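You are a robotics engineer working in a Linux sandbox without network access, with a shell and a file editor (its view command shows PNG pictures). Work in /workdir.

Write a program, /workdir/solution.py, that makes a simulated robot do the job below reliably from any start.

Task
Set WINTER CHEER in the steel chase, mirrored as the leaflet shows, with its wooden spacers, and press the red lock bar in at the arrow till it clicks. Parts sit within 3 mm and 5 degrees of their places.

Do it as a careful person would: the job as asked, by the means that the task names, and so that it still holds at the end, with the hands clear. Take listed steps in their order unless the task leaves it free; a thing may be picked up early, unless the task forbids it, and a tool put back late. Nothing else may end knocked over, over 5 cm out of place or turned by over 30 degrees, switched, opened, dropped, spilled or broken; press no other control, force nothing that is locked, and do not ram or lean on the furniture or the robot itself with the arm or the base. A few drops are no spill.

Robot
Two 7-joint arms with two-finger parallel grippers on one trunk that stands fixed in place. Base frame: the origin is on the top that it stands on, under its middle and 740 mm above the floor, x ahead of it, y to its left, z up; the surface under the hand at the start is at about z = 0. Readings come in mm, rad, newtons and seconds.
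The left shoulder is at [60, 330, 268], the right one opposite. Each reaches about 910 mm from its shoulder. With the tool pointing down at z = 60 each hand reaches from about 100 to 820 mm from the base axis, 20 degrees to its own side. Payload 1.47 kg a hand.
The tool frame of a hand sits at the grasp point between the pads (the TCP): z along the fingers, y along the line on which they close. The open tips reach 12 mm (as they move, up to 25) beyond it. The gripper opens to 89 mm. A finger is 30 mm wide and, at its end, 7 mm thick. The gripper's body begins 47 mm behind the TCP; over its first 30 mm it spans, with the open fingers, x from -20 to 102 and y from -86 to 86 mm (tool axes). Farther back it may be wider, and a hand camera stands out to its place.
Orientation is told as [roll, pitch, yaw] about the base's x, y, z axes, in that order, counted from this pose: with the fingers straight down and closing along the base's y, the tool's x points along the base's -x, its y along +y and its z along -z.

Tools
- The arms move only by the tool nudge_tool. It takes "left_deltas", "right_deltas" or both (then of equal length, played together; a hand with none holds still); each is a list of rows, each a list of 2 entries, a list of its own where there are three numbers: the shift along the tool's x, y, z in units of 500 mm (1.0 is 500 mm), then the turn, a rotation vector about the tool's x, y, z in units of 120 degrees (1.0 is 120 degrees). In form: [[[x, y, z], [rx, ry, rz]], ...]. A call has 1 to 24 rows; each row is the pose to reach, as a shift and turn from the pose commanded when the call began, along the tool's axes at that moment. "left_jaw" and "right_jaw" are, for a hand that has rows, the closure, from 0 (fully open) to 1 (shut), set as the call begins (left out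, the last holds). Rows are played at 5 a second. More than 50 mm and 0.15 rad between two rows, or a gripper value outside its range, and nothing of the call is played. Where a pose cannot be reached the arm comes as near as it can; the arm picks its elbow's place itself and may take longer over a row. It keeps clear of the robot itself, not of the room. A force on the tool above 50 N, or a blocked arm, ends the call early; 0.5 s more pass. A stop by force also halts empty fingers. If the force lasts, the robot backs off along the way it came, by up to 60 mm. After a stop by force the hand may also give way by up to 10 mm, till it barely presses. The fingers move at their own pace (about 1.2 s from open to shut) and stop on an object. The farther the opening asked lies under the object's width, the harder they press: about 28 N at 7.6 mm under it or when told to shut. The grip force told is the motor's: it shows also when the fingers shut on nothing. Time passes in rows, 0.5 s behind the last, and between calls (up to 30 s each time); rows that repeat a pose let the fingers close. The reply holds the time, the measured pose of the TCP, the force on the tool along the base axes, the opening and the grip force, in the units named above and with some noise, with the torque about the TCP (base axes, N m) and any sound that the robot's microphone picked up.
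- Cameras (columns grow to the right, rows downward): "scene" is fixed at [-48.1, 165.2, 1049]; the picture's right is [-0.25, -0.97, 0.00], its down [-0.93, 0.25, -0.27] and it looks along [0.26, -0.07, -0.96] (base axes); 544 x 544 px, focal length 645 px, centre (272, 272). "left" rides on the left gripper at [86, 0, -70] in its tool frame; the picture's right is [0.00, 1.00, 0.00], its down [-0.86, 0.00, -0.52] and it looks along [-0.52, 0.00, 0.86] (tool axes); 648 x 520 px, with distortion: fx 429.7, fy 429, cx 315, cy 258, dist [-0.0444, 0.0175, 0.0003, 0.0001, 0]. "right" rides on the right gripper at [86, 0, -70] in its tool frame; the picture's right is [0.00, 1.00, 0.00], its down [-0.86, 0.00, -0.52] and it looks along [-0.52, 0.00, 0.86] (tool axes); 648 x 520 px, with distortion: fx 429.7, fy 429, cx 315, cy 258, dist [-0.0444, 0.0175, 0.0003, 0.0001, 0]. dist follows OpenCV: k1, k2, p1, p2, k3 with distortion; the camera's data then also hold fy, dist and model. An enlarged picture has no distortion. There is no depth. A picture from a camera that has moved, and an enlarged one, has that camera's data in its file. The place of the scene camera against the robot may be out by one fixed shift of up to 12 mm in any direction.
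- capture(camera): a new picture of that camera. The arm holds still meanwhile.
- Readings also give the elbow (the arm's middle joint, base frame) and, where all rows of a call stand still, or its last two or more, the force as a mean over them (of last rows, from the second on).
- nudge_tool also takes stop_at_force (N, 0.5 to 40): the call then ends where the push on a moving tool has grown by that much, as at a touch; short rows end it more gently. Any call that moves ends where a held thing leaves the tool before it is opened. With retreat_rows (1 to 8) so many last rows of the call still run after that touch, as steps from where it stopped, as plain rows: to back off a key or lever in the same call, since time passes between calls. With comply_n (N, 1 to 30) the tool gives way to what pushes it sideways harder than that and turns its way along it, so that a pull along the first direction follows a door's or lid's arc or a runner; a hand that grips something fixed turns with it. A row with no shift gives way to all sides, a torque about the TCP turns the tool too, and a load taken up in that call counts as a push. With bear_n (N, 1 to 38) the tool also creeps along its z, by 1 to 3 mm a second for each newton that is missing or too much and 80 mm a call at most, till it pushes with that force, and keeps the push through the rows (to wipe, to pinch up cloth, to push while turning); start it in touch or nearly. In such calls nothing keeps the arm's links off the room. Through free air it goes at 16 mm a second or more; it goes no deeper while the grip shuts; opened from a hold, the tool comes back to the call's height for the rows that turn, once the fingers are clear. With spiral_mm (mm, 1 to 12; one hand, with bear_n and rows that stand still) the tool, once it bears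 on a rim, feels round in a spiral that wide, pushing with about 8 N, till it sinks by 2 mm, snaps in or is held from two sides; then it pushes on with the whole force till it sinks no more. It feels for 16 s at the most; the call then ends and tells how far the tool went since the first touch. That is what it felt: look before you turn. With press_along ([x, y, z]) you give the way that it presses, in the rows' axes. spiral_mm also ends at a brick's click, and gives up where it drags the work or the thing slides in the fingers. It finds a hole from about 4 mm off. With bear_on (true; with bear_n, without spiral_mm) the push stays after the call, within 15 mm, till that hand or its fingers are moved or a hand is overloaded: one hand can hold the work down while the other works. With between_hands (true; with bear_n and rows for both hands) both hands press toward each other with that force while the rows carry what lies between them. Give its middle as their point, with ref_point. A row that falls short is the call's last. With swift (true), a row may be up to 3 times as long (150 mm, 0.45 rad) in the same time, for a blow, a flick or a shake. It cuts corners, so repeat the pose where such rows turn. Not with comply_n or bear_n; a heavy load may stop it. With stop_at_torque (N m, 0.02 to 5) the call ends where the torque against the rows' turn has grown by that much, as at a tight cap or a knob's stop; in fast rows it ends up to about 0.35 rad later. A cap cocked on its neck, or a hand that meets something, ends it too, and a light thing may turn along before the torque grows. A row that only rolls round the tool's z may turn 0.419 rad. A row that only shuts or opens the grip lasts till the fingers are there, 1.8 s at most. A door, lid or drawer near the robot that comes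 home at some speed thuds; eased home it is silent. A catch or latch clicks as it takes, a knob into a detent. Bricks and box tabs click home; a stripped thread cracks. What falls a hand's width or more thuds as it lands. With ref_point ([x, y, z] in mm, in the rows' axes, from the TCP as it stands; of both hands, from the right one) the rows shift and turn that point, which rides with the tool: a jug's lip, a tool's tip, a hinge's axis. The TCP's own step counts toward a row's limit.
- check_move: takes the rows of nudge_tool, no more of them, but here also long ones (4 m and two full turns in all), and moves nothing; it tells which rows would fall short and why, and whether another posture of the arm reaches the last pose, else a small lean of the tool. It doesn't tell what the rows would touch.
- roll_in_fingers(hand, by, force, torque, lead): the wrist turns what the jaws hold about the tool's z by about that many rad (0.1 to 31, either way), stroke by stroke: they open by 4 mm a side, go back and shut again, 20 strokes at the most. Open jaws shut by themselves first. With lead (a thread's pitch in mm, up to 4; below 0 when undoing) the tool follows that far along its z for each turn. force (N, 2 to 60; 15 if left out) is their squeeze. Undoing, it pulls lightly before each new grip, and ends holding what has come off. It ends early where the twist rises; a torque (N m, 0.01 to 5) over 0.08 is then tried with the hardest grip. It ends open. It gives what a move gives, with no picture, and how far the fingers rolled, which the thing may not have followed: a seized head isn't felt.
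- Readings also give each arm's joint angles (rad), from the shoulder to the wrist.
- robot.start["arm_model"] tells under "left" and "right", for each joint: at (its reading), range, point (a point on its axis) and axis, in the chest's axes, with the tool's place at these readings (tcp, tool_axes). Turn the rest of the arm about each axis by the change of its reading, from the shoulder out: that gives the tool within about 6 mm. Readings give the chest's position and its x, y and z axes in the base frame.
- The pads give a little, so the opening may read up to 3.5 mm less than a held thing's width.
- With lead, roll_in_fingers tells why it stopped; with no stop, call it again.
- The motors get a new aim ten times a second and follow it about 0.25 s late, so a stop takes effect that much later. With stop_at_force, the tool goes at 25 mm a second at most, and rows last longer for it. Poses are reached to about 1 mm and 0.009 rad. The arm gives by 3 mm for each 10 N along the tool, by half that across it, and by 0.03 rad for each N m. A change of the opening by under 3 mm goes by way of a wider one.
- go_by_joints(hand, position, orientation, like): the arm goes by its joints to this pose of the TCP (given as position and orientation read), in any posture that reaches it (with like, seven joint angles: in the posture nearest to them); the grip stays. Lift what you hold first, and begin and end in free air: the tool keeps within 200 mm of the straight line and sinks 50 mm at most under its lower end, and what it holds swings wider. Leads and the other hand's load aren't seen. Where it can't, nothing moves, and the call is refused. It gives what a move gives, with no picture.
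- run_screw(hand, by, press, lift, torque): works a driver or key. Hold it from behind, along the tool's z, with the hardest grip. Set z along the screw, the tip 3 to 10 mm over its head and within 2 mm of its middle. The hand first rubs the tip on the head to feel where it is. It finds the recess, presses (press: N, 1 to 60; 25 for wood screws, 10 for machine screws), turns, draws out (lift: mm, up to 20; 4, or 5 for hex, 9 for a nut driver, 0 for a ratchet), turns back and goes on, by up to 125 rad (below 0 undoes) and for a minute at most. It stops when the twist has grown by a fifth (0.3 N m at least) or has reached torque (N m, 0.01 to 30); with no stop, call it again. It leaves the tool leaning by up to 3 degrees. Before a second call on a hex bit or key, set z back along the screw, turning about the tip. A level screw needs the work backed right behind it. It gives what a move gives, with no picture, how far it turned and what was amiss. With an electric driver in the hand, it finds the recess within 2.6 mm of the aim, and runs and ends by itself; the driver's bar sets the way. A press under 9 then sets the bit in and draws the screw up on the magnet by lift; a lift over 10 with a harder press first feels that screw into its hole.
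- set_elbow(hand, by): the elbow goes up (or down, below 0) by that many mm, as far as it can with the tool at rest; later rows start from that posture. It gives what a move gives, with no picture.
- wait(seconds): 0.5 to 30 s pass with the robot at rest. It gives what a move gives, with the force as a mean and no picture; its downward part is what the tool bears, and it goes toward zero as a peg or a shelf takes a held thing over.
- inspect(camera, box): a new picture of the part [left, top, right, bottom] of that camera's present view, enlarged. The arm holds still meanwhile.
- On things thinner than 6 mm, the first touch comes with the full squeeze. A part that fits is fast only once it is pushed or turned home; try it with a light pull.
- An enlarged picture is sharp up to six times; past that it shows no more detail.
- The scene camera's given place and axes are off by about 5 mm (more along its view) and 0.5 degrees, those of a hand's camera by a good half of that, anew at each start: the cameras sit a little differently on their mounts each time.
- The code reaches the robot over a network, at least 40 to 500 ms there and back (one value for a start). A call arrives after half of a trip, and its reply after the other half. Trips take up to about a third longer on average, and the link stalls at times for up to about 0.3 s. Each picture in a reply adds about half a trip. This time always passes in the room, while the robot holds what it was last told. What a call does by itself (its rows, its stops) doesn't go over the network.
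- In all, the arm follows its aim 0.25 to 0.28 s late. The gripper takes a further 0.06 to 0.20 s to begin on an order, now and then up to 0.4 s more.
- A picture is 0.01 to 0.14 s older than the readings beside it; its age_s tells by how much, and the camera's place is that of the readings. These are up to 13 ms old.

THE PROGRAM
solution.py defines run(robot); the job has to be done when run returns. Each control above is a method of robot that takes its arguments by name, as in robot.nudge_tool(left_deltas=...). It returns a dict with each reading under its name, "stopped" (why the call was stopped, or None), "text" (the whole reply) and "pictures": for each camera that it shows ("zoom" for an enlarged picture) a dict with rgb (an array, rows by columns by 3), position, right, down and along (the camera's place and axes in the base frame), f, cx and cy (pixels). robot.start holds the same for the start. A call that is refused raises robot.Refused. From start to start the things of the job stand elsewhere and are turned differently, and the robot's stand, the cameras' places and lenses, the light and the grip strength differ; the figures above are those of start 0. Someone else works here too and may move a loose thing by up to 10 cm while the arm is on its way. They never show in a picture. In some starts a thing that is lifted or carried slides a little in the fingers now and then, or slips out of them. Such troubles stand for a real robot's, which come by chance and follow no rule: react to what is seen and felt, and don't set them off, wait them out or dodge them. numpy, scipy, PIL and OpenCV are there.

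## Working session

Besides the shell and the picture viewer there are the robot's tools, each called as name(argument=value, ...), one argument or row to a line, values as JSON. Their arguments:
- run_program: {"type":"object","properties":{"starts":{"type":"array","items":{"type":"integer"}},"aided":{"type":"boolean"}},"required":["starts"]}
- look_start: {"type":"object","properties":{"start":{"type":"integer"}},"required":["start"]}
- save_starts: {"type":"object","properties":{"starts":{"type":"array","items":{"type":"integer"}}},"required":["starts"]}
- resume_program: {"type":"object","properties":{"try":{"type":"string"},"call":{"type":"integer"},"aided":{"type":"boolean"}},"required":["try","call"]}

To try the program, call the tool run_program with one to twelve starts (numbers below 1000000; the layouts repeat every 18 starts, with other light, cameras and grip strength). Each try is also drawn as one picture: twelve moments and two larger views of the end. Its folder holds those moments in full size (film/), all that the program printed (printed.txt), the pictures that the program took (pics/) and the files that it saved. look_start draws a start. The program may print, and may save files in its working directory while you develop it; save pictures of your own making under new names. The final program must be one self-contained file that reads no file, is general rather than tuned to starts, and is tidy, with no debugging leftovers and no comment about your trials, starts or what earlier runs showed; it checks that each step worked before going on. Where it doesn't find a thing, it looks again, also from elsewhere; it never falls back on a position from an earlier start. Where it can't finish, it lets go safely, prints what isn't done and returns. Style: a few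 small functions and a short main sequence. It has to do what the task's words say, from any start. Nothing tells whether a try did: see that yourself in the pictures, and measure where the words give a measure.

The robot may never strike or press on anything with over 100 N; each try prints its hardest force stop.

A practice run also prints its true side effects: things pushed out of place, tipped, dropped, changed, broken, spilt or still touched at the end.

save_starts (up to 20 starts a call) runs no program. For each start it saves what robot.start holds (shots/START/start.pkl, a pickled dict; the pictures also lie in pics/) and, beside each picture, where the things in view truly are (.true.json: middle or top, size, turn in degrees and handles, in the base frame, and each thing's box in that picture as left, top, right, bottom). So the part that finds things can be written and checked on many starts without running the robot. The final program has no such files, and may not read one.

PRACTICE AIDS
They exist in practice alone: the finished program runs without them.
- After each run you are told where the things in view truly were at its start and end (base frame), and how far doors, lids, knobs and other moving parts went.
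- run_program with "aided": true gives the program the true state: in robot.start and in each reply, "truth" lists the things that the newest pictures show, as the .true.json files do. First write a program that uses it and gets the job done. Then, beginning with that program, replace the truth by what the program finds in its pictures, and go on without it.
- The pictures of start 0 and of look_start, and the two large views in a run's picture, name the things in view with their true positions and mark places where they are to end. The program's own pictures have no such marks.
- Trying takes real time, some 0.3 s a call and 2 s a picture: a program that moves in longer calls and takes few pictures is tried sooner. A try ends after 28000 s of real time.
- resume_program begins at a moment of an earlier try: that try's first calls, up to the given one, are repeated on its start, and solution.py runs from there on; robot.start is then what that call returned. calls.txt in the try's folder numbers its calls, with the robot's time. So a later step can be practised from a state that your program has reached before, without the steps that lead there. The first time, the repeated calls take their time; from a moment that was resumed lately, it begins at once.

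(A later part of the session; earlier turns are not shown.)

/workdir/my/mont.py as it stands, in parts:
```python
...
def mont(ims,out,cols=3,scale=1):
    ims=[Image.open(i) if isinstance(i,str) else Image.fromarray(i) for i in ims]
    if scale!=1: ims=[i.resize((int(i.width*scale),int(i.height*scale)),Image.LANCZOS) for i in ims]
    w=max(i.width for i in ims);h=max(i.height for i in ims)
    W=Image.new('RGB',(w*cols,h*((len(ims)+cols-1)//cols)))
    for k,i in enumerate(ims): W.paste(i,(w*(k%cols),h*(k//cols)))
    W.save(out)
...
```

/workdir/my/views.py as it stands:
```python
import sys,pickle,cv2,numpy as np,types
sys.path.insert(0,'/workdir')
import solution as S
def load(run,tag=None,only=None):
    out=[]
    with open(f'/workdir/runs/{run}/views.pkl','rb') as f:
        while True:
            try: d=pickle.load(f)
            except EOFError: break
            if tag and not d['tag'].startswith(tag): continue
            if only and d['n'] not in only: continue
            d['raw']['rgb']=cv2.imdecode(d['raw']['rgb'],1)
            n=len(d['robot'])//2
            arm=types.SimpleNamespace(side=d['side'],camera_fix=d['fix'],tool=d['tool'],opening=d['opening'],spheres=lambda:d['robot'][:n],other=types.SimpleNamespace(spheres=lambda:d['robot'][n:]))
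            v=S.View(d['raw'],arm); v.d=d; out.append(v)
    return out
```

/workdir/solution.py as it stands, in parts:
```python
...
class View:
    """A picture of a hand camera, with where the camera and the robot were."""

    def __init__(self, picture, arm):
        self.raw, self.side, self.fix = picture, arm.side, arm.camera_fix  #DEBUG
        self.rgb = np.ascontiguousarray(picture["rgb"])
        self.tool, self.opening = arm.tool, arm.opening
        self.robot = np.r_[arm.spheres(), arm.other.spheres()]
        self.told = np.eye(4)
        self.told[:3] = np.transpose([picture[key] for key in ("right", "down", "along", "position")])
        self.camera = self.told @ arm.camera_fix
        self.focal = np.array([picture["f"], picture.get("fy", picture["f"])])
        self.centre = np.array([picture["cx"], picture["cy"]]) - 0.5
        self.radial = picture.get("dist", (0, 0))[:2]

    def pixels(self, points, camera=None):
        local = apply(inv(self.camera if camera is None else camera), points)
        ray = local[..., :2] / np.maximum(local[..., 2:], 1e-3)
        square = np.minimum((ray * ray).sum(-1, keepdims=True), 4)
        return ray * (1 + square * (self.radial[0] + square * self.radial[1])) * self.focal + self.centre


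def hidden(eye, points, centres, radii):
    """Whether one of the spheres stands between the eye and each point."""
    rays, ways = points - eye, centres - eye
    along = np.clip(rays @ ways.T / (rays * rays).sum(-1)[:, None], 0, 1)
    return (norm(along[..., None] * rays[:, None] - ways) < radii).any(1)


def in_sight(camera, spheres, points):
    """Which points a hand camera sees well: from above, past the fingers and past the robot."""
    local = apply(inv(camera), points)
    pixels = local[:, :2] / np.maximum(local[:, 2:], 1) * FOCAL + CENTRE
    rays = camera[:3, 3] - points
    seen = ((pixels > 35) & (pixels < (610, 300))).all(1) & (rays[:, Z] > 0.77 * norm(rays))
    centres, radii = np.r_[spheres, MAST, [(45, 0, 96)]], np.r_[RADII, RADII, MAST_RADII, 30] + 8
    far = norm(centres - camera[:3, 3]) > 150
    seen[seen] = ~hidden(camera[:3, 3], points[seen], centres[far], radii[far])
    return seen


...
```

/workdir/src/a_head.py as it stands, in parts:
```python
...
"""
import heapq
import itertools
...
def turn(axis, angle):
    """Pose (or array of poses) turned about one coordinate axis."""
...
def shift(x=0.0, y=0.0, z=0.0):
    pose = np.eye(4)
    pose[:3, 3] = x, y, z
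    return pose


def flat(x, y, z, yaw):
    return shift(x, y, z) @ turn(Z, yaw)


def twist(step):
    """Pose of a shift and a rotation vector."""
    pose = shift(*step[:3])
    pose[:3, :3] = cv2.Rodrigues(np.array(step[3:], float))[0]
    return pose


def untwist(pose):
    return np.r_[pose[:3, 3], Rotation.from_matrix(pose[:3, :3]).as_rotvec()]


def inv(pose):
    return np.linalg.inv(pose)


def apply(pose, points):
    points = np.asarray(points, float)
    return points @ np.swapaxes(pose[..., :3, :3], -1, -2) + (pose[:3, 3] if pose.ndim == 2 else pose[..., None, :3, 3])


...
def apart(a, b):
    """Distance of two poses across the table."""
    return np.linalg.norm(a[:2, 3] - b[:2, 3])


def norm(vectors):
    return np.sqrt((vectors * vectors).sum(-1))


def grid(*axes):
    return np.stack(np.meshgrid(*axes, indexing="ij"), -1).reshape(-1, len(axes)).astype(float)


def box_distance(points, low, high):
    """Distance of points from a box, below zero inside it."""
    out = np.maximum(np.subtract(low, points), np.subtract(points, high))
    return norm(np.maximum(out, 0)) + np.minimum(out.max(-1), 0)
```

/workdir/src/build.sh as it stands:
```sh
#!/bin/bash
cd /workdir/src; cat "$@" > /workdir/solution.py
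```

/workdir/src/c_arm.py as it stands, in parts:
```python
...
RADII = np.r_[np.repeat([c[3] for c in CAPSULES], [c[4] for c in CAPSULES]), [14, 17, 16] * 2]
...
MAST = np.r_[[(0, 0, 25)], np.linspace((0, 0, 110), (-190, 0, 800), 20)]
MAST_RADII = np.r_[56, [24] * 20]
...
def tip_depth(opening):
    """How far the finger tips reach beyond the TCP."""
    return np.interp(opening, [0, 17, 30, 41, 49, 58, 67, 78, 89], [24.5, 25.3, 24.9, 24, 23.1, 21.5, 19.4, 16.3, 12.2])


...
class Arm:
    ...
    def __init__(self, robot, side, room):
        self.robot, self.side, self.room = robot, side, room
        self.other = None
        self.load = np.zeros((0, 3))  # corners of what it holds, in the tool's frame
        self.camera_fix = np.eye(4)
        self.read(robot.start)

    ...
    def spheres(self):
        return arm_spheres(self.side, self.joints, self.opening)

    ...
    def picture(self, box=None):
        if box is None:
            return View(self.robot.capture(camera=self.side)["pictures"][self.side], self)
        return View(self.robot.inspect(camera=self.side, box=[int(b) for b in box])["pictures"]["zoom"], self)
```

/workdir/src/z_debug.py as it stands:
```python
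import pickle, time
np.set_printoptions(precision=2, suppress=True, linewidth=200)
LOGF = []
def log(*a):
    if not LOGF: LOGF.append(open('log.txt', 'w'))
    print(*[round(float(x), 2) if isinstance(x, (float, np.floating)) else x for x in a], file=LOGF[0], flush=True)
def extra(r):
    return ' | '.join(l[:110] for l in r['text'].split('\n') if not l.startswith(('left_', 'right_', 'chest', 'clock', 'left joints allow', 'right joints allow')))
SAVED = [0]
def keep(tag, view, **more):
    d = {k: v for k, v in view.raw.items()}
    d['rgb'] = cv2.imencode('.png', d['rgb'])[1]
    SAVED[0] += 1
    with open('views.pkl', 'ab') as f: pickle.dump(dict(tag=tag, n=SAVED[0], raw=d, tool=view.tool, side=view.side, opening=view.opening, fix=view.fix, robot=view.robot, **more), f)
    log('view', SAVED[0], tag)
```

View /workdir/my/a.png

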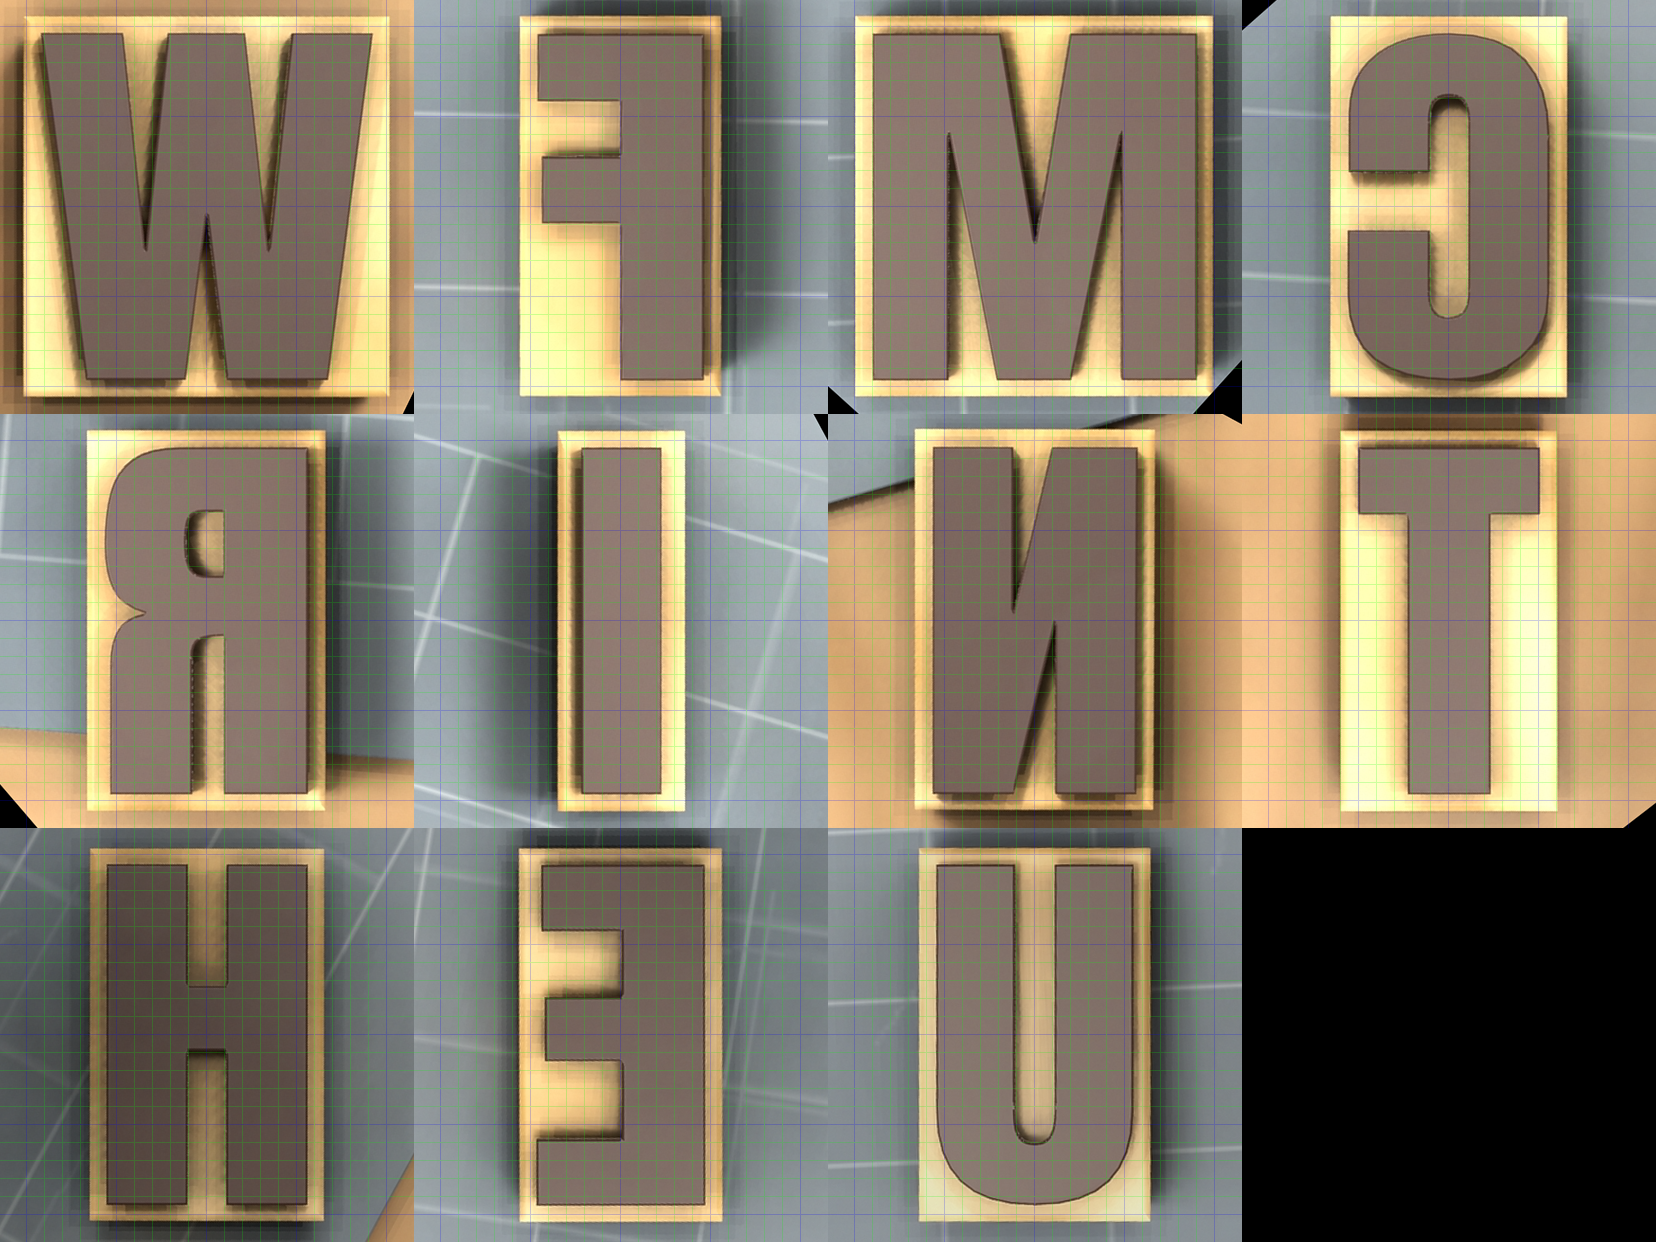

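```bash
cd /workdir/my; cat > t6.py <<'E'
from views import *; from mont import mont
V=[load('006_start%d'%s)[i] for s,i in ((0,0),(0,1),(0,2),(9,0),(9,3),(12,0),(12,3),(10,1),(4,1),(3,3),(15,0),(14,3))]
ims=[]
for v in V:
    L=np.log(cv2.GaussianBlur(v.rgb.astype(np.float32),(0,0),1)+12)
    r=L[...,0]-L[...,1]-.65*(L[...,1]-L[...,2]); print(np.median(r).round(3),end=' '); r-=np.median(r)
    im=np.stack([np.clip(r/.3,0,1),np.clip(-r/.15,0,1),np.clip((r-.3)/.4,0,1)],-1)
    ims.append((im[:400]*255).astype(np.uint8))
mont(ims,'a.png',3,.8)
E
python3 t6.py
```

```text
0.005 0.019 0.015 0.004 0.039 0.007 -0.003 0.003 -0.007 0.002 0.023 0.002 
```

View /workdir/my/a.png

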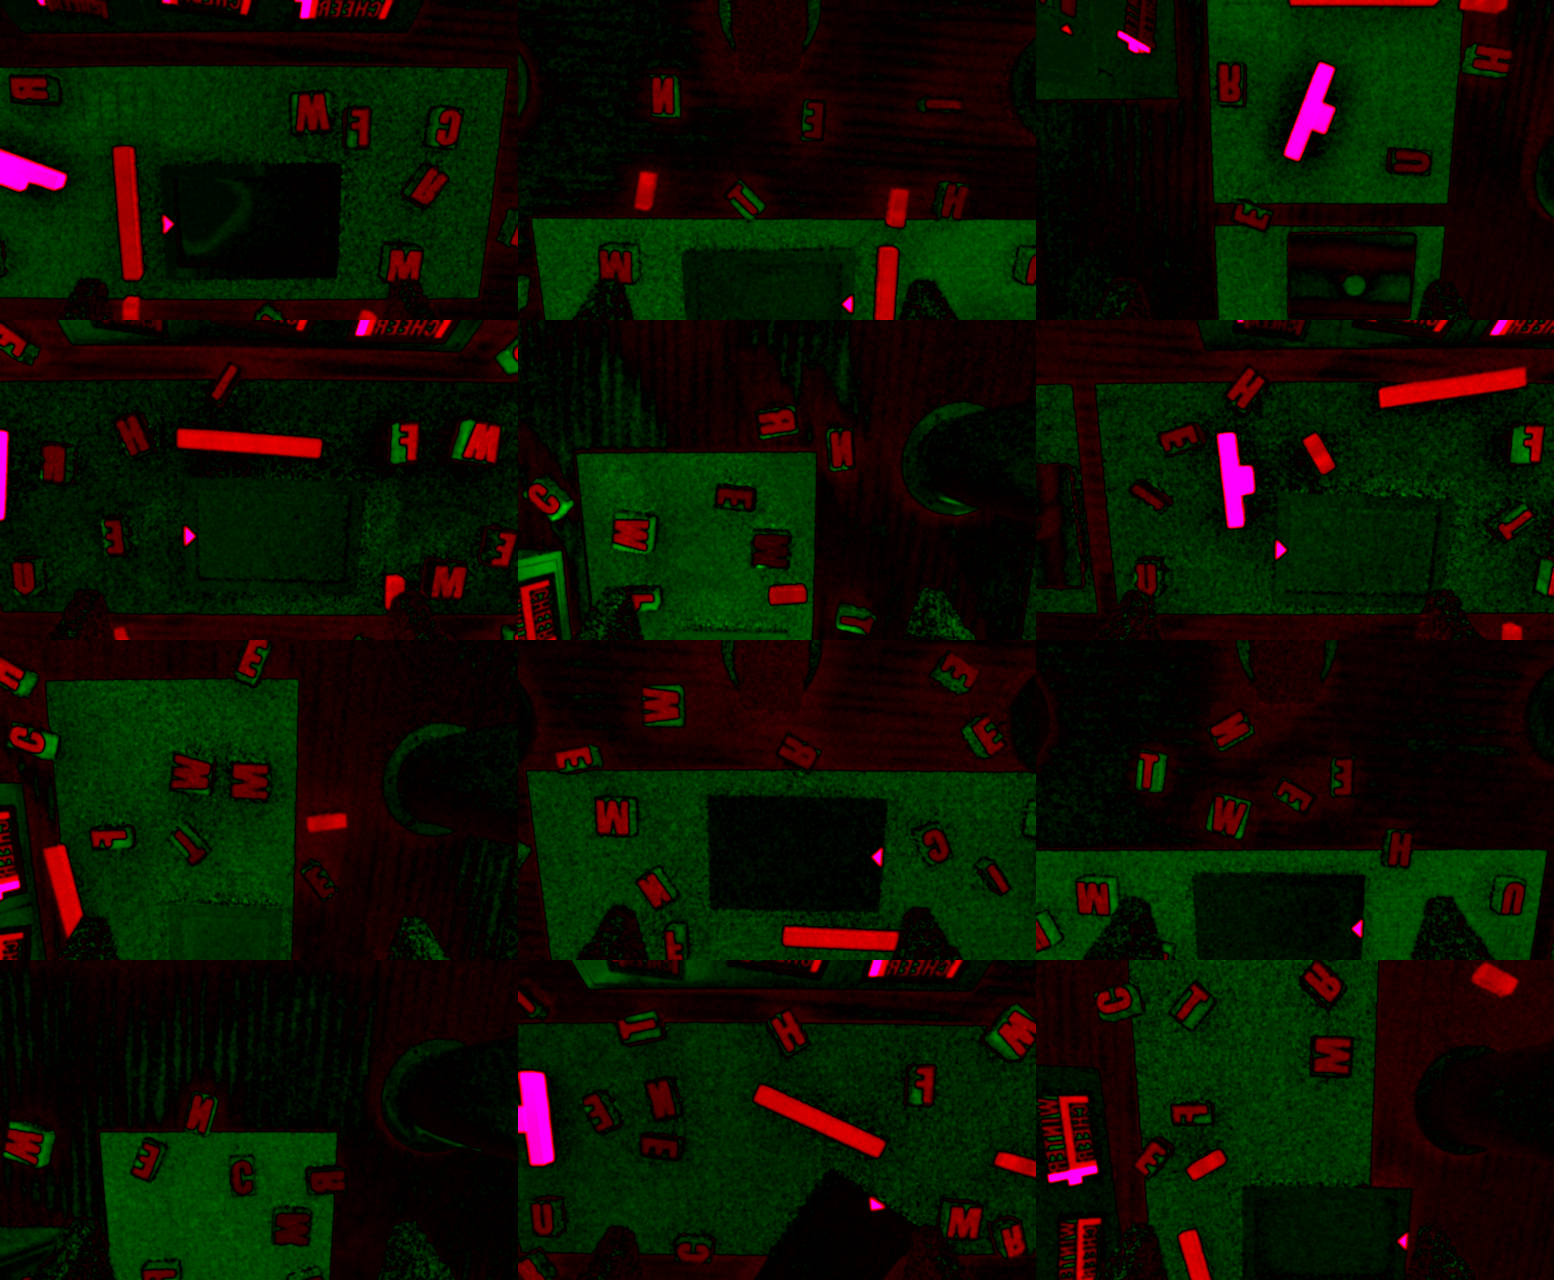

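```bash
cd /workdir/src; cat >> a_head.py <<'E'
def box_crossed(eye, points, low, high, beyond=False):
    """Whether the line of sight to each point passes through a box before it gets there (or beyond it)."""
    rays = points - eye
    length = norm(rays)
    slope = length[:, None] / np.where(rays == 0, 1e-9, rays)
    first, second = (np.add(low, 0.05) - eye) * slope, (np.subtract(high, 0.05) - eye) * slope
    enter, leave = np.minimum(first, second).max(1), np.maximum(first, second).min(1)
    return (enter < leave) & (beyond | (enter < length))


E
cat > b_shapes.py <<'E'
# ---------------------------------------------------------------- the parts

GLYPHS = {  # outlines of the mirrored letters, as x y pairs; F, M and U are spares
    "W": "-18.2 19 -9.3 19 -6.8 -4.9 -4.2 19 4.2 19 6.8 -4.9 9.3 19 18.2 19 13.2 -19 2.3 -19 0 -.7 -2.3 -19 -13.2 -19",
    "I": "-4.4 19 4.4 19 4.4 -19 -4.4 -19",
    "N": "-11.2 19 -2.4 19 -2.4 .9 2 19 11.2 19 11.2 -19 2.3 -19 2.3 .1 -2.4 -19 -11.2 -19",
    "T": "-9.9 19 9.9 19 9.9 11.8 4.5 11.8 4.5 -19 -4.5 -19 -4.5 11.8 -9.9 11.8",
    "E": "-8.9 19 9.35 19 9.35 -19 -9.35 -19 -9.35 -11.8 .2 -11.8 .2 -2.8 -8.5 -2.8 -8.5 4.2 .2 4.2 .2 11.8 -8.9 11.8",
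    "R": "11.15 19 11.15 -19 1.9 -19 1.9 -1.5 -.8 -2.1 -1.7 -4.3 -1.7 -19 -10.6 -19 -10.6 -4.8 -9.6 -1 -6.7 .9 "
         "-10.2 3.5 -11.15 8.4 -10.8 12.8 -9.4 16.5 -6.8 18.4 -3 19 | 1.9 12.1 -1.3 11.8 -2.4 8.4 -1.3 5.2 1.9 4.9",
    "C": "-11 4 -11 9 -10.3 13.4 -8.2 16.5 -4.8 18.4 0 19 4.8 18.4 8.2 16.5 10.3 13.4 11 9 11 -9 10.3 -13.4 8.2 -16.5 "
         "4.8 -18.4 0 -19 -4.8 -18.4 -8.2 -16.5 -10.3 -13.4 -11 -9 -11 -2.65 -2.25 -2.65 -2.25 -9.5 -1.6 -11.6 0 -12.3 "
         "1.6 -11.6 2.25 -9.5 2.25 9.5 1.6 11.7 0 12.4 -1.6 11.7 -2.25 9.5 -2.25 4",
    "H": "-11.2 19 -2.25 19 -2.25 5.4 2.25 5.4 2.25 19 11.2 19 11.2 -19 2.25 -19 2.25 -1.6 -2.25 -1.6 -2.25 -19 "
         "-11.2 -19",
    "F": "-9.1 19 9.1 19 9.1 -19 0 -19 0 -1.7 -8.7 -1.7 -8.7 5.5 0 5.5 0 11.7 -9.1 11.7",
    "M": "-17.85 19 -3.85 19 0 -4 3.85 19 17.85 19 17.85 -19 9.6 -19 9.6 8.3 4 -19 -4 -19 -9.6 8.3 -9.6 -19 -17.85 -19",
    "U": "-11 19 -2.3 19 -2.3 -9.5 -1.6 -11.6 0 -12.3 1.6 -11.6 2.3 -9.5 2.3 19 11 19 11 -8 10.3 -13 8.2 -16.4 "
         "4.8 -18.4 0 -19 -4.8 -18.4 -8.2 -16.4 -10.3 -13 -11 -8"}
LETTER_LENGTH, LETTER_BODY, LETTER_HEIGHT = 42.0, 20.0, 23.0
FLOOR, RIM, POCKET = 8.0, 16.0, np.array([85.5, 52.0])  # the chase's heights, and half the size of its opening
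ARROW = np.array([(-99.5, -11), (-88, 0), (-99.5, 11)])
RED, TAN, WHITE = (1, -1.65, 0.65), (1, 0.5, -0.7), (0, 0, 1)  # weights on log R, G, B that bring a colour out


def prism_edges(outline, low, high, spacing):
    """Rows of point, direction and the two face normals, along the edges of an anticlockwise outline's prism."""
    up, rows = np.array([0, 0, 1.0]), []
    corners = np.c_[outline, np.full(len(outline), low)]
    sides = np.roll(corners, -1, 0) - corners
    normals = np.cross(sides, up) / norm(sides)[:, None]
    for corner, side, normal, before in zip(corners, sides, normals, np.roll(normals, 1, 0)):
        rise = (high - low) * up
        for start, way, face in ((corner, side, -up), (corner + rise, side, up), (corner, rise, before)):
            count = int(norm(way) / spacing)
            rows += [(start + way * (i + 0.7) / (count + 0.4), way / norm(way), normal, face) for i in range(count)]
    return np.array(rows)


class Shape:
    """A part made of boxes. Its frame stands in the middle of its foot, turned like the chase once it is set."""

    def __init__(self, name, boxes, colour, symmetric=False):
        self.name, self.boxes, self.colour, self.symmetric = name, np.array(boxes, float), colour, symmetric
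        self.corners = np.concatenate([grid(*box.T) for box in self.boxes])
        self.size = np.ptp(self.corners, axis=0)
        spacing = 1.2 + self.size.max() / 70
        self.edges = np.concatenate([prism_edges(grid(*box.T[:2])[[0, 2, 3, 1]], *box[:, Z], spacing) for box in self.boxes])
        self.plan = grid(*[np.arange(-r, r + 0.1, 2 * r / round(2 * r / spacing)) for r in self.size[:2] / 2 + 4.4], [0])
        self.outside = np.min([box_distance(self.plan[:, :2], *box[:, :2]) for box in self.boxes], 0)

    def covers(self, eye, points, beyond=False):
        return np.any([box_crossed(eye, points, *box, beyond) for box in self.boxes], 0)

    def pattern(self, eye):
        """Points that show the part's colour (1) and points that do not (0), seen from the eye."""
        top = (0, 0, self.size[Z])
        face, ring = self.plan[self.outside < -0.5] + top, self.plan[self.outside > 0.5]
        ring = np.r_[ring, ring + top]
        ring = ring[~self.covers(eye, ring, beyond=True)]
        return np.r_[face, ring], np.r_[np.ones(len(face)), np.zeros(len(ring))]

    def edge_weights(self, eye):
        """How much each edge point counts, seen from the eye; edges at the foot lie in shadow."""
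        points = self.edges[:, 0]
        facing = np.einsum("nfi,ni->nf", self.edges[:, 2:], eye - points) > 0
        return facing.any(1) * ~self.covers(eye, points) * np.where(points[:, Z] > 0, 1, 0.3)


class Letter(Shape):
    """A tan block with a dark letter raised on it."""

    def __init__(self, name):
        outlines = [np.array(text.split(), float).reshape(-1, 2)[::-1] for text in GLYPHS[name].split("|")]
        half = np.array([max(outlines[0][:, X].max() + 2, 7), LETTER_LENGTH / 2])
        super().__init__(name, [((*-half, 0), (*half, LETTER_BODY))], TAN, symmetric=name in "IN")
        self.edges = np.concatenate([self.edges] + [prism_edges(o, LETTER_BODY, LETTER_HEIGHT, 2) for o in outlines])
        self.ink = cv2.fillPoly(np.zeros((300, 300), np.uint8), [np.int32(o * 5 + 150.5) for o in outlines], 1)
        self.ink = cv2.erode(self.ink, np.ones((3, 3), np.uint8)) > 0
        self.plan = self.plan[self.outside < -0.5]

    def inked(self, points):
        column, row = np.clip(points[:, :2] * 5 + 150.5, 0, 299).astype(int).T
        return self.ink[row, column]

    def covers(self, eye, points, beyond=False):
        rays = (eye - points) / np.maximum(eye[Z] - points[:, 2:], 1e-3)
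        behind = [self.inked(points + rays * (z - points[:, 2:])) for z in np.linspace(LETTER_BODY + 1, LETTER_HEIGHT, 3)]
        return super().covers(eye, points, beyond) | (np.any(behind, 0) & (points[:, Z] < LETTER_BODY + 1))

    def pattern(self, eye):
        dark, light = self.plan[self.inked(self.plan)] + (0, 0, LETTER_HEIGHT), self.plan + (0, 0, LETTER_BODY)
        light = light[~self.inked(light) & ~self.covers(eye, light)]
        return np.r_[light, dark], np.r_[np.ones(len(light)), np.zeros(len(dark))]

    def edge_weights(self, eye):
        points = self.edges[:, 0]
        crease = (np.einsum("nfi,ni->nf", self.edges[:, 2:], eye - points) > 0).all(1)
        return super().edge_weights(eye) * np.where(crease, 0.5 * (points[:, Z] <= LETTER_BODY), 1)


class Chase(Shape):
    """The steel frame, known by its outer edges and its arrow."""

    def __init__(self):
        super().__init__("chase", [((-100.5, -67, 0), (100.5, 67, RIM))], WHITE)
        arrow = prism_edges(ARROW, RIM - 1, RIM + 0.2, 1.5)
        self.edges = np.r_[self.edges, arrow[arrow[:, 0, Z] > RIM]]
        self.plan, self.outside = self.plan[self.outside > -8], self.outside[self.outside > -8]


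LETTERS = {name: Letter(name) for name in GLYPHS}
SPACER = Shape("spacer", [((-7.4, -21, 0), (7.4, 21, 18))], RED, symmetric=True)
BAR = Shape("spacing bar", [((-77.4, -9, 0), (77.4, 9, 15))], RED, symmetric=True)
LOCK = Shape("lock bar", [((0, -51.5, 0), (16, 51.5, 20)), ((-16, -14, 8), (0, 14, 20))], RED)
CHASE = Chase()


@dataclass(eq=False)
class Part:
    shape: Shape
    pose: np.ndarray
    likeness: float = 0.0  # how well its pattern matched
    support: float = 0.0  # the share of its edges that were found


E
cat > d_view.py <<'E'
# ---------------------------------------------------------------- pictures

CAMERA = shift(86, 0, -70) @ turn(Y, -0.5432) @ turn(Z, np.pi / 2)  # a hand camera in its tool's frame
FOCAL, CENTRE, PICTURE = 429.5, np.array([315, 258]), np.array([648, 520])


class View:
    """A picture of a hand camera, with where the camera and the robot were."""

    def __init__(self, picture, arm):
        self.raw, self.side, self.fix = picture, arm.side, np.array(arm.camera_fix)  #DEBUG
        self.rgb = np.ascontiguousarray(picture["rgb"])
        self.tool, self.opening = arm.tool.copy(), arm.opening
        axes = Rotation.from_matrix(np.transpose([picture[key] for key in ("right", "down", "along")]))
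        self.tool[:3, :3] = axes.as_matrix() @ CAMERA[:3, :3].T
        self.robot = np.r_[arm.spheres(), arm.other.spheres()]
        self.told_focal = np.array([picture["f"], picture.get("fy", picture["f"])])
        self.centre = np.array([picture["cx"], picture["cy"]]) - 0.5
        self.radial = picture.get("dist", (0, 0))[:2]
        self.correct(arm.camera_fix)

    def correct(self, fix):
        """Apply a calibration: the camera's shift and turn on its mount, and the error of its focal length."""
        self.camera = self.tool @ CAMERA @ twist(fix[:6])
        self.eye, self.focal = self.camera[:3, 3], self.told_focal * (1 + fix[6])

    def pixels(self, points):
        local = (points - self.eye) @ self.camera[:3, :3]
        ray = local[..., :2] / np.maximum(local[..., 2:], 1e-3)
        square = np.minimum((ray * ray).sum(-1, keepdims=True), 4)
        return ray * (1 + square * (self.radial[0] + square * self.radial[1])) * self.focal + self.centre

    def point(self, pixels, height):
        """Where the rays through pixels are at this height."""
        ray = (pixels - self.centre) / self.focal
        square = (ray * ray).sum(-1, keepdims=True)
        ray = ray / (1 + square * (self.radial[0] + square * self.radial[1]))
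        ray = np.concatenate([ray, np.ones_like(square)], -1) @ self.camera[:3, :3].T
        return self.eye + ray * (height - self.eye[Z]) / ray[..., 2:]

    def scale(self, point):
        """Pixels to the mm at a point."""
        return self.focal[0] / max((point - self.eye) @ self.camera[:3, Z], 30)

    def shows(self, points, parts=()):
        """Which points lie in the picture and are hidden neither by the fingers nor by these parts."""
        pixels = self.pixels(points)
        seen = ((pixels > 2) & (pixels < np.array(self.rgb.shape[1::-1]) - 3)).all(1)
        finger = np.array([(-17, self.opening / 2 + 1.5, -60), (17, self.opening / 2 + 17, tip_depth(self.opening) + 1)])
        for box in (finger, np.sort(finger * (1, -1, 1), 0)):
            seen &= ~box_crossed(apply(inv(self.tool), self.eye), apply(inv(self.tool), points), *box)
        for part in parts:
            seen &= ~part.shape.covers(apply(inv(part.pose), self.eye), apply(inv(part.pose), points))
        return seen

    @functools.lru_cache(maxsize=12)
    def blurred(self, sigma):
        return cv2.GaussianBlur(self.rgb.astype(np.float32), (0, 0), sigma)

    @functools.lru_cache(maxsize=12)
    def colour(self, weights, sigma=0.6):
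        return np.log(self.blurred(sigma) + 12) @ np.float32(weights)


def sample(image, pixels):
    pixels = np.clip(pixels, -1e4, 1e4).astype(np.float32)
    return cv2.remap(image, pixels[..., 0], pixels[..., 1], cv2.INTER_LINEAR, borderMode=cv2.BORDER_REPLICATE)


def blur_for(pixels):
    """One of a few blur widths, suited to samples that many pixels apart."""
    return 0.6 * 1.5 ** max(round(np.log(pixels * 0.8) / np.log(1.5)), 0)


def match(view, shape, pose, reach=0.0, step=1.5):
    """The part shifted across the table, by up to reach, to where its pattern matches best."""
    points, labels = shape.pattern(apply(inv(pose), view.eye))
    points = apply(pose, points)
    seen = view.shows(points)
    if seen.mean() < 0.6 or np.ptp(labels[seen]) == 0:
        return Part(shape, pose)
    points, labels, middle = points[seen], labels[seen] - labels[seen].mean(), points.mean(0)
    steps = np.arange(-(reach // step), reach // step + 1) * step
    shifts = grid(steps, steps, [0])
    pixels = view.pixels(points) + (view.pixels(middle + shifts) - view.pixels(middle))[:, None]
    values = sample(view.colour(shape.colour, blur_for(0.7 * step * view.scale(middle))), pixels)
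    likeness = values @ np.float32(labels) / (len(labels) * labels.std() * np.hypot(values.std(1), 0.03))
    return Part(shape, shift(*shifts[likeness.argmax()]) @ pose, likeness.max())


def edge_offsets(view, part, reach, others=()):
    """Points on a part's edges, the directions across them, how far off the picture has them, and their weights."""
    weights = part.shape.edge_weights(apply(inv(part.pose), view.eye))
    points = apply(part.pose, part.shape.edges[:, 0])
    used = (weights > 0) & view.shows(points, others)
    points, along = points[used], part.shape.edges[used, 1] @ part.pose[:3, :3].T
    across = np.cross(along, points - view.eye)
    across /= norm(across)[:, None]
    if not used.any():
        return points, across, np.zeros(0), np.zeros(0), np.zeros(0)
    scale = view.scale(points.mean(0))
    step = max(reach, 2 / scale) / 7
    places = np.arange(-8, 9)
    image = view.blurred(blur_for(step * scale))
    lines = points[:, None] + places[:, None] * step * across[:, None]
    profile = sum(sample(image, view.pixels(lines + slide * along[:, None])) for slide in (-0.6, 0, 0.6)) / 3
    change = norm(profile[:, 2:] - profile[:, :-2]) / (profile.mean((1, 2)) + 30)[:, None]
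    best = (change * np.exp(-(places[1:-1] / 6.0) ** 2))[:, 1:-1].argmax(1)
    before, peak, after = change[np.arange(len(best))[:, None], best[:, None] + np.arange(3)].T
    fine = np.clip((after - before) / np.maximum(2 * (2 * peak - before - after), 1e-6), -1, 1)
    return points, across, (places[best + 2] + fine) * step, weights[used], np.minimum(peak / min(step * scale, 1) / 0.12, 1)


def twist_rows(pose, points, across):
    """How a small shift and turn in the axes of a pose moves points across their edges."""
    across = across @ pose[:3, :3]
    return np.c_[across, np.cross(apply(inv(pose), points), across)]


def robust_step(rows, offsets, weights, tolerance, freedom, pull):
    """Least-squares step that discounts outliers, drawn toward pull as far as the rows leave it open."""
    stiffness, step = 1 / np.square(freedom), np.zeros(len(freedom))
    for width in (3, 1.5, 1, 1):
        weighted = rows.T * weights / (tolerance * (1 + ((offsets - rows @ step) / (width * tolerance)) ** 2)) ** 2
        step = np.linalg.solve(weighted @ rows + np.diag(stiffness), weighted @ offsets + stiffness * pull)
    return step


LYING = (9, 9, 0.15, 0.006, 0.006, 0.3)  # how freely a fit may shift and turn a part, along and about its axes


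def fit(view, part, freedom=LYING, reaches=(2.5, 1.6, 1, 0.7), others=()):
    """The part moved so that its edges lie on those in the picture."""
    fitted = Part(part.shape, part.pose)
    for reach in reaches:
        points, across, offsets, weights, contrast = edge_offsets(view, fitted, reach, others)
        if len(points) < 12:
            return Part(part.shape, part.pose)
        tolerance = max(0.4 * reach, 0.6 / view.scale(points.mean(0)))
        rows = twist_rows(fitted.pose, points, across)
        step = robust_step(rows, offsets, weights * contrast, tolerance, freedom, untwist(inv(fitted.pose) @ part.pose))
        fitted.pose = fitted.pose @ twist(step)
        fitted.support = np.average((abs(offsets - rows @ step) < tolerance) * contrast, weights=weights)
    fitted.likeness = match(view, part.shape, fitted.pose).likeness
    return fitted


def calibrate(views, parts):
    """The camera correction with which the parts, fitted in the first view, agree in all views."""
    fix, freedom = np.zeros(7), np.r_[1, 1, 1, 0.003, 0.003, 0.003, 0.005, np.tile(LYING, len(parts))]
    first = [part.pose for part in parts]
    for reach in (9, 9, 6, 4, 2.5, 1.5, 1, 0.7, 0.7):
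        system = []
        for view, (k, part) in itertools.product(views, enumerate(parts)):
            view.correct(fix)
            points, across, offsets, weights, contrast = edge_offsets(view, part, reach)
            rows = np.zeros((len(points), len(freedom)))
            rows[:, :6] = -twist_rows(view.camera, points, across)
            rows[:, 6] = -(rows[:, :2] * apply(inv(view.camera), points)[:, :2]).sum(1)
            rows[:, 7 + 6 * k:13 + 6 * k] = twist_rows(part.pose, points, across)
            system.append(np.c_[rows, offsets, weights * contrast])
        system = np.concatenate(system)
        pull = np.concatenate([-fix] + [untwist(inv(part.pose) @ pose) for part, pose in zip(parts, first)])
        step = robust_step(system[:, :-2], system[:, -2], system[:, -1], 0.4 * reach, freedom, pull)
        fix = fix + step[:7]
        for part, move in zip(parts, step[7:].reshape(-1, 6)):
            part.pose = part.pose @ twist(move)
    return fix, np.average(abs(system[:, -2]) < 0.3, weights=system[:, -1])


def hidden(eye, points, centres, radii):
    """Whether one of the spheres stands between the eye and each point."""
    rays, ways = points - eye, centres - eye
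    along = np.clip(rays @ ways.T / (rays * rays).sum(-1)[:, None], 0, 1)
    return (norm(along[..., None] * rays[:, None] - ways) < radii).any(1)


def in_sight(camera, spheres, points):
    """Which points a hand camera sees well: from above, past the fingers and past the robot."""
    local = apply(inv(camera), points)
    pixels = local[:, :2] / np.maximum(local[:, 2:], 1) * FOCAL + CENTRE
    rays = camera[:3, 3] - points
    seen = ((pixels > 35) & (pixels < (610, 300))).all(1) & (rays[:, Z] > 0.77 * norm(rays))
    centres, radii = np.r_[spheres, MAST, [(45, 0, 96)]], np.r_[RADII, RADII, MAST_RADII, 30] + 8
    far = norm(centres - camera[:3, 3]) > 150
    seen[seen] = ~hidden(camera[:3, 3], points[seen], centres[far], radii[far])
    return seen


E
sed -i 's/^import heapq/import functools\nimport heapq/; /least_squares/d' a_head.py
sed -i 's/self.camera_fix = np.eye(4)/self.camera_fix = np.zeros(7)/' c_arm.py
./build.sh a_head.py b_shapes.py c_arm.py d_view.py z_debug.py
cd ../my; sed -i "s/camera_fix=d\['fix'\]/camera_fix=(d['fix'] if np.ndim(d['fix'])==1 else np.zeros(7))/" views.py
cat >> views.py <<'E'
def draw(v,parts,k=1,reach=None):
    im=cv2.resize(v.rgb,None,fx=k,fy=k,interpolation=cv2.INTER_CUBIC)
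    for p in parts:
        w=p.shape.edge_weights(S.apply(S.inv(p.pose),v.eye)); P=S.apply(p.pose,p.shape.edges[:,0]); u=(v.pixels(P)+.5)*k-.5
        for x,ok in zip(u,(w>0)&v.shows(P)):
            if ok: cv2.circle(im,tuple(np.int32(x*16)),14,(0,255,0),-1,cv2.LINE_AA,4)
    return im
def pp(p): return f"{p.shape.name} {np.round(p.pose[:3,3],2)} rpy {np.round(S.Rotation.from_matrix(p.pose[:3,:3]).as_euler('xyz',degrees=True),2)} like {p.likeness:.2f} sup {p.support:.2f}"
E
cat > t7.py <<'E'
from views import *; from mont import mont
V=load('007_start3'); ims=[]; FIX={}
for side,mk in (('right',lambda:S.Part(S.LETTERS['C'],S.flat(278,-240,0,np.radians(4)))),('left',lambda:S.Part(S.CHASE,S.flat(262,40,0,-np.pi/2)))):
  for mode in ('told','tool'):
    W=[v for v in load('007_start3') if v.side==side and v.d['tag'] in('cal','top C','top chase')]
    if mode=='told':
        for v in W: v.tool[:3,3]=v.raw['position']-v.tool[:3,:3]@[86,0,-70]
    p=mk(); fix,q=S.calibrate(W,[p]); print(side,mode,fix*[1,1,1,1e3,1e3,1e3,100],q,pp(p)); FIX[side]=fix
    print(np.array([S.untwist(S.inv(p.pose)@S.fit(v,p).pose)*[1,1,1,1e3,1e3,1e3] for v in W])[:,[0,1,2,5]].T)
  ims+=[draw(v,[S.fit(v,p)]) for v in W[2:9:3]]
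pickle.dump(FIX,open('FIX3.pkl','wb'))
mont(ims,'a.png',3,.9)
E
python3 t7.py
```

```text
right told [ 2.2   2.48  3.19 -3.45 -3.36  0.03  0.71] 0.9284285564553807 C [ 279.34 -240.31    0.26] rpy [-0.08 -0.01  3.54] like 0.00 sup 0.00
[[-0.04  0.08  0.03  0.05 -0.14 -0.   -0.01 -0.1  -0.01]
 [-0.12  0.06 -0.11 -0.01 -0.02  0.15  0.02 -0.01 -0.1 ]
 [-0.    0.06  0.09  0.   -0.04 -0.1  -0.02 -0.03  0.03]
 [-1.01  2.32 -0.04  0.79  1.44 -3.83  0.67  1.76 -0.3 ]]
right tool [ 2.08  2.6   2.85 -2.81 -2.38 -1.87  0.52] 0.9205164200861751 C [ 278.1  -240.15    0.05] rpy [-0.21 -0.04  3.72] like 0.00 sup 0.00
[[-0.03  0.08 -0.04 -0.02 -0.01  0.    0.12 -0.05 -0.06]
 [ 0.04  0.01  0.01 -0.06 -0.03 -0.08  0.02  0.12  0.1 ]
 [ 0.   -0.02  0.13  0.02  0.02 -0.04 -0.01 -0.03  0.05]
 [-2.52  0.77 -1.1  -0.44  0.94 -1.44 -0.34  0.56 -1.51]]
left told [ 2.24  1.13 -0.62  1.13 -2.76  4.95 -0.24] 0.7732952176130505 chase [260.35  41.83   0.16] rpy [  0.    -0.   -90.03] like 0.00 sup 0.00
[[-0.    0.03 -0.27 -0.06  0.17 -0.03 -0.1   0.04  0.12  0.11]
 [-0.03  0.   -0.41 -0.5  -0.26  0.37  0.42  0.58  0.58  0.52]
 [-0.07  0.02  0.02  0.03  0.    0.02  0.02  0.02  0.01  0.  ]
 [ 0.65  1.06  1.58  3.63  0.95 -0.68  0.92  2.03  2.32  1.85]]
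left tool [ 2.14  0.81 -1.63  0.65 -2.28 -0.28 -0.11] 0.8390847044988047 chase [261.94  40.24   0.08] rpy [  0.31  -0.14 -89.73] like 0.00 sup 0.00
[[ 0.1  -0.04 -0.03 -0.05  0.12  0.06 -0.06  0.28 -0.02  0.01]
 [-0.01 -0.    0.04  0.31  0.51  0.02 -0.03  1.32 -0.24  1.33]
 [-0.1   0.06  0.02  0.02  0.   -0.01 -0.01  0.03 -0.    0.  ]
 [-0.15  0.3   1.24  4.3   0.62  2.05 -3.35 -0.14 -2.76 -0.46]]
```

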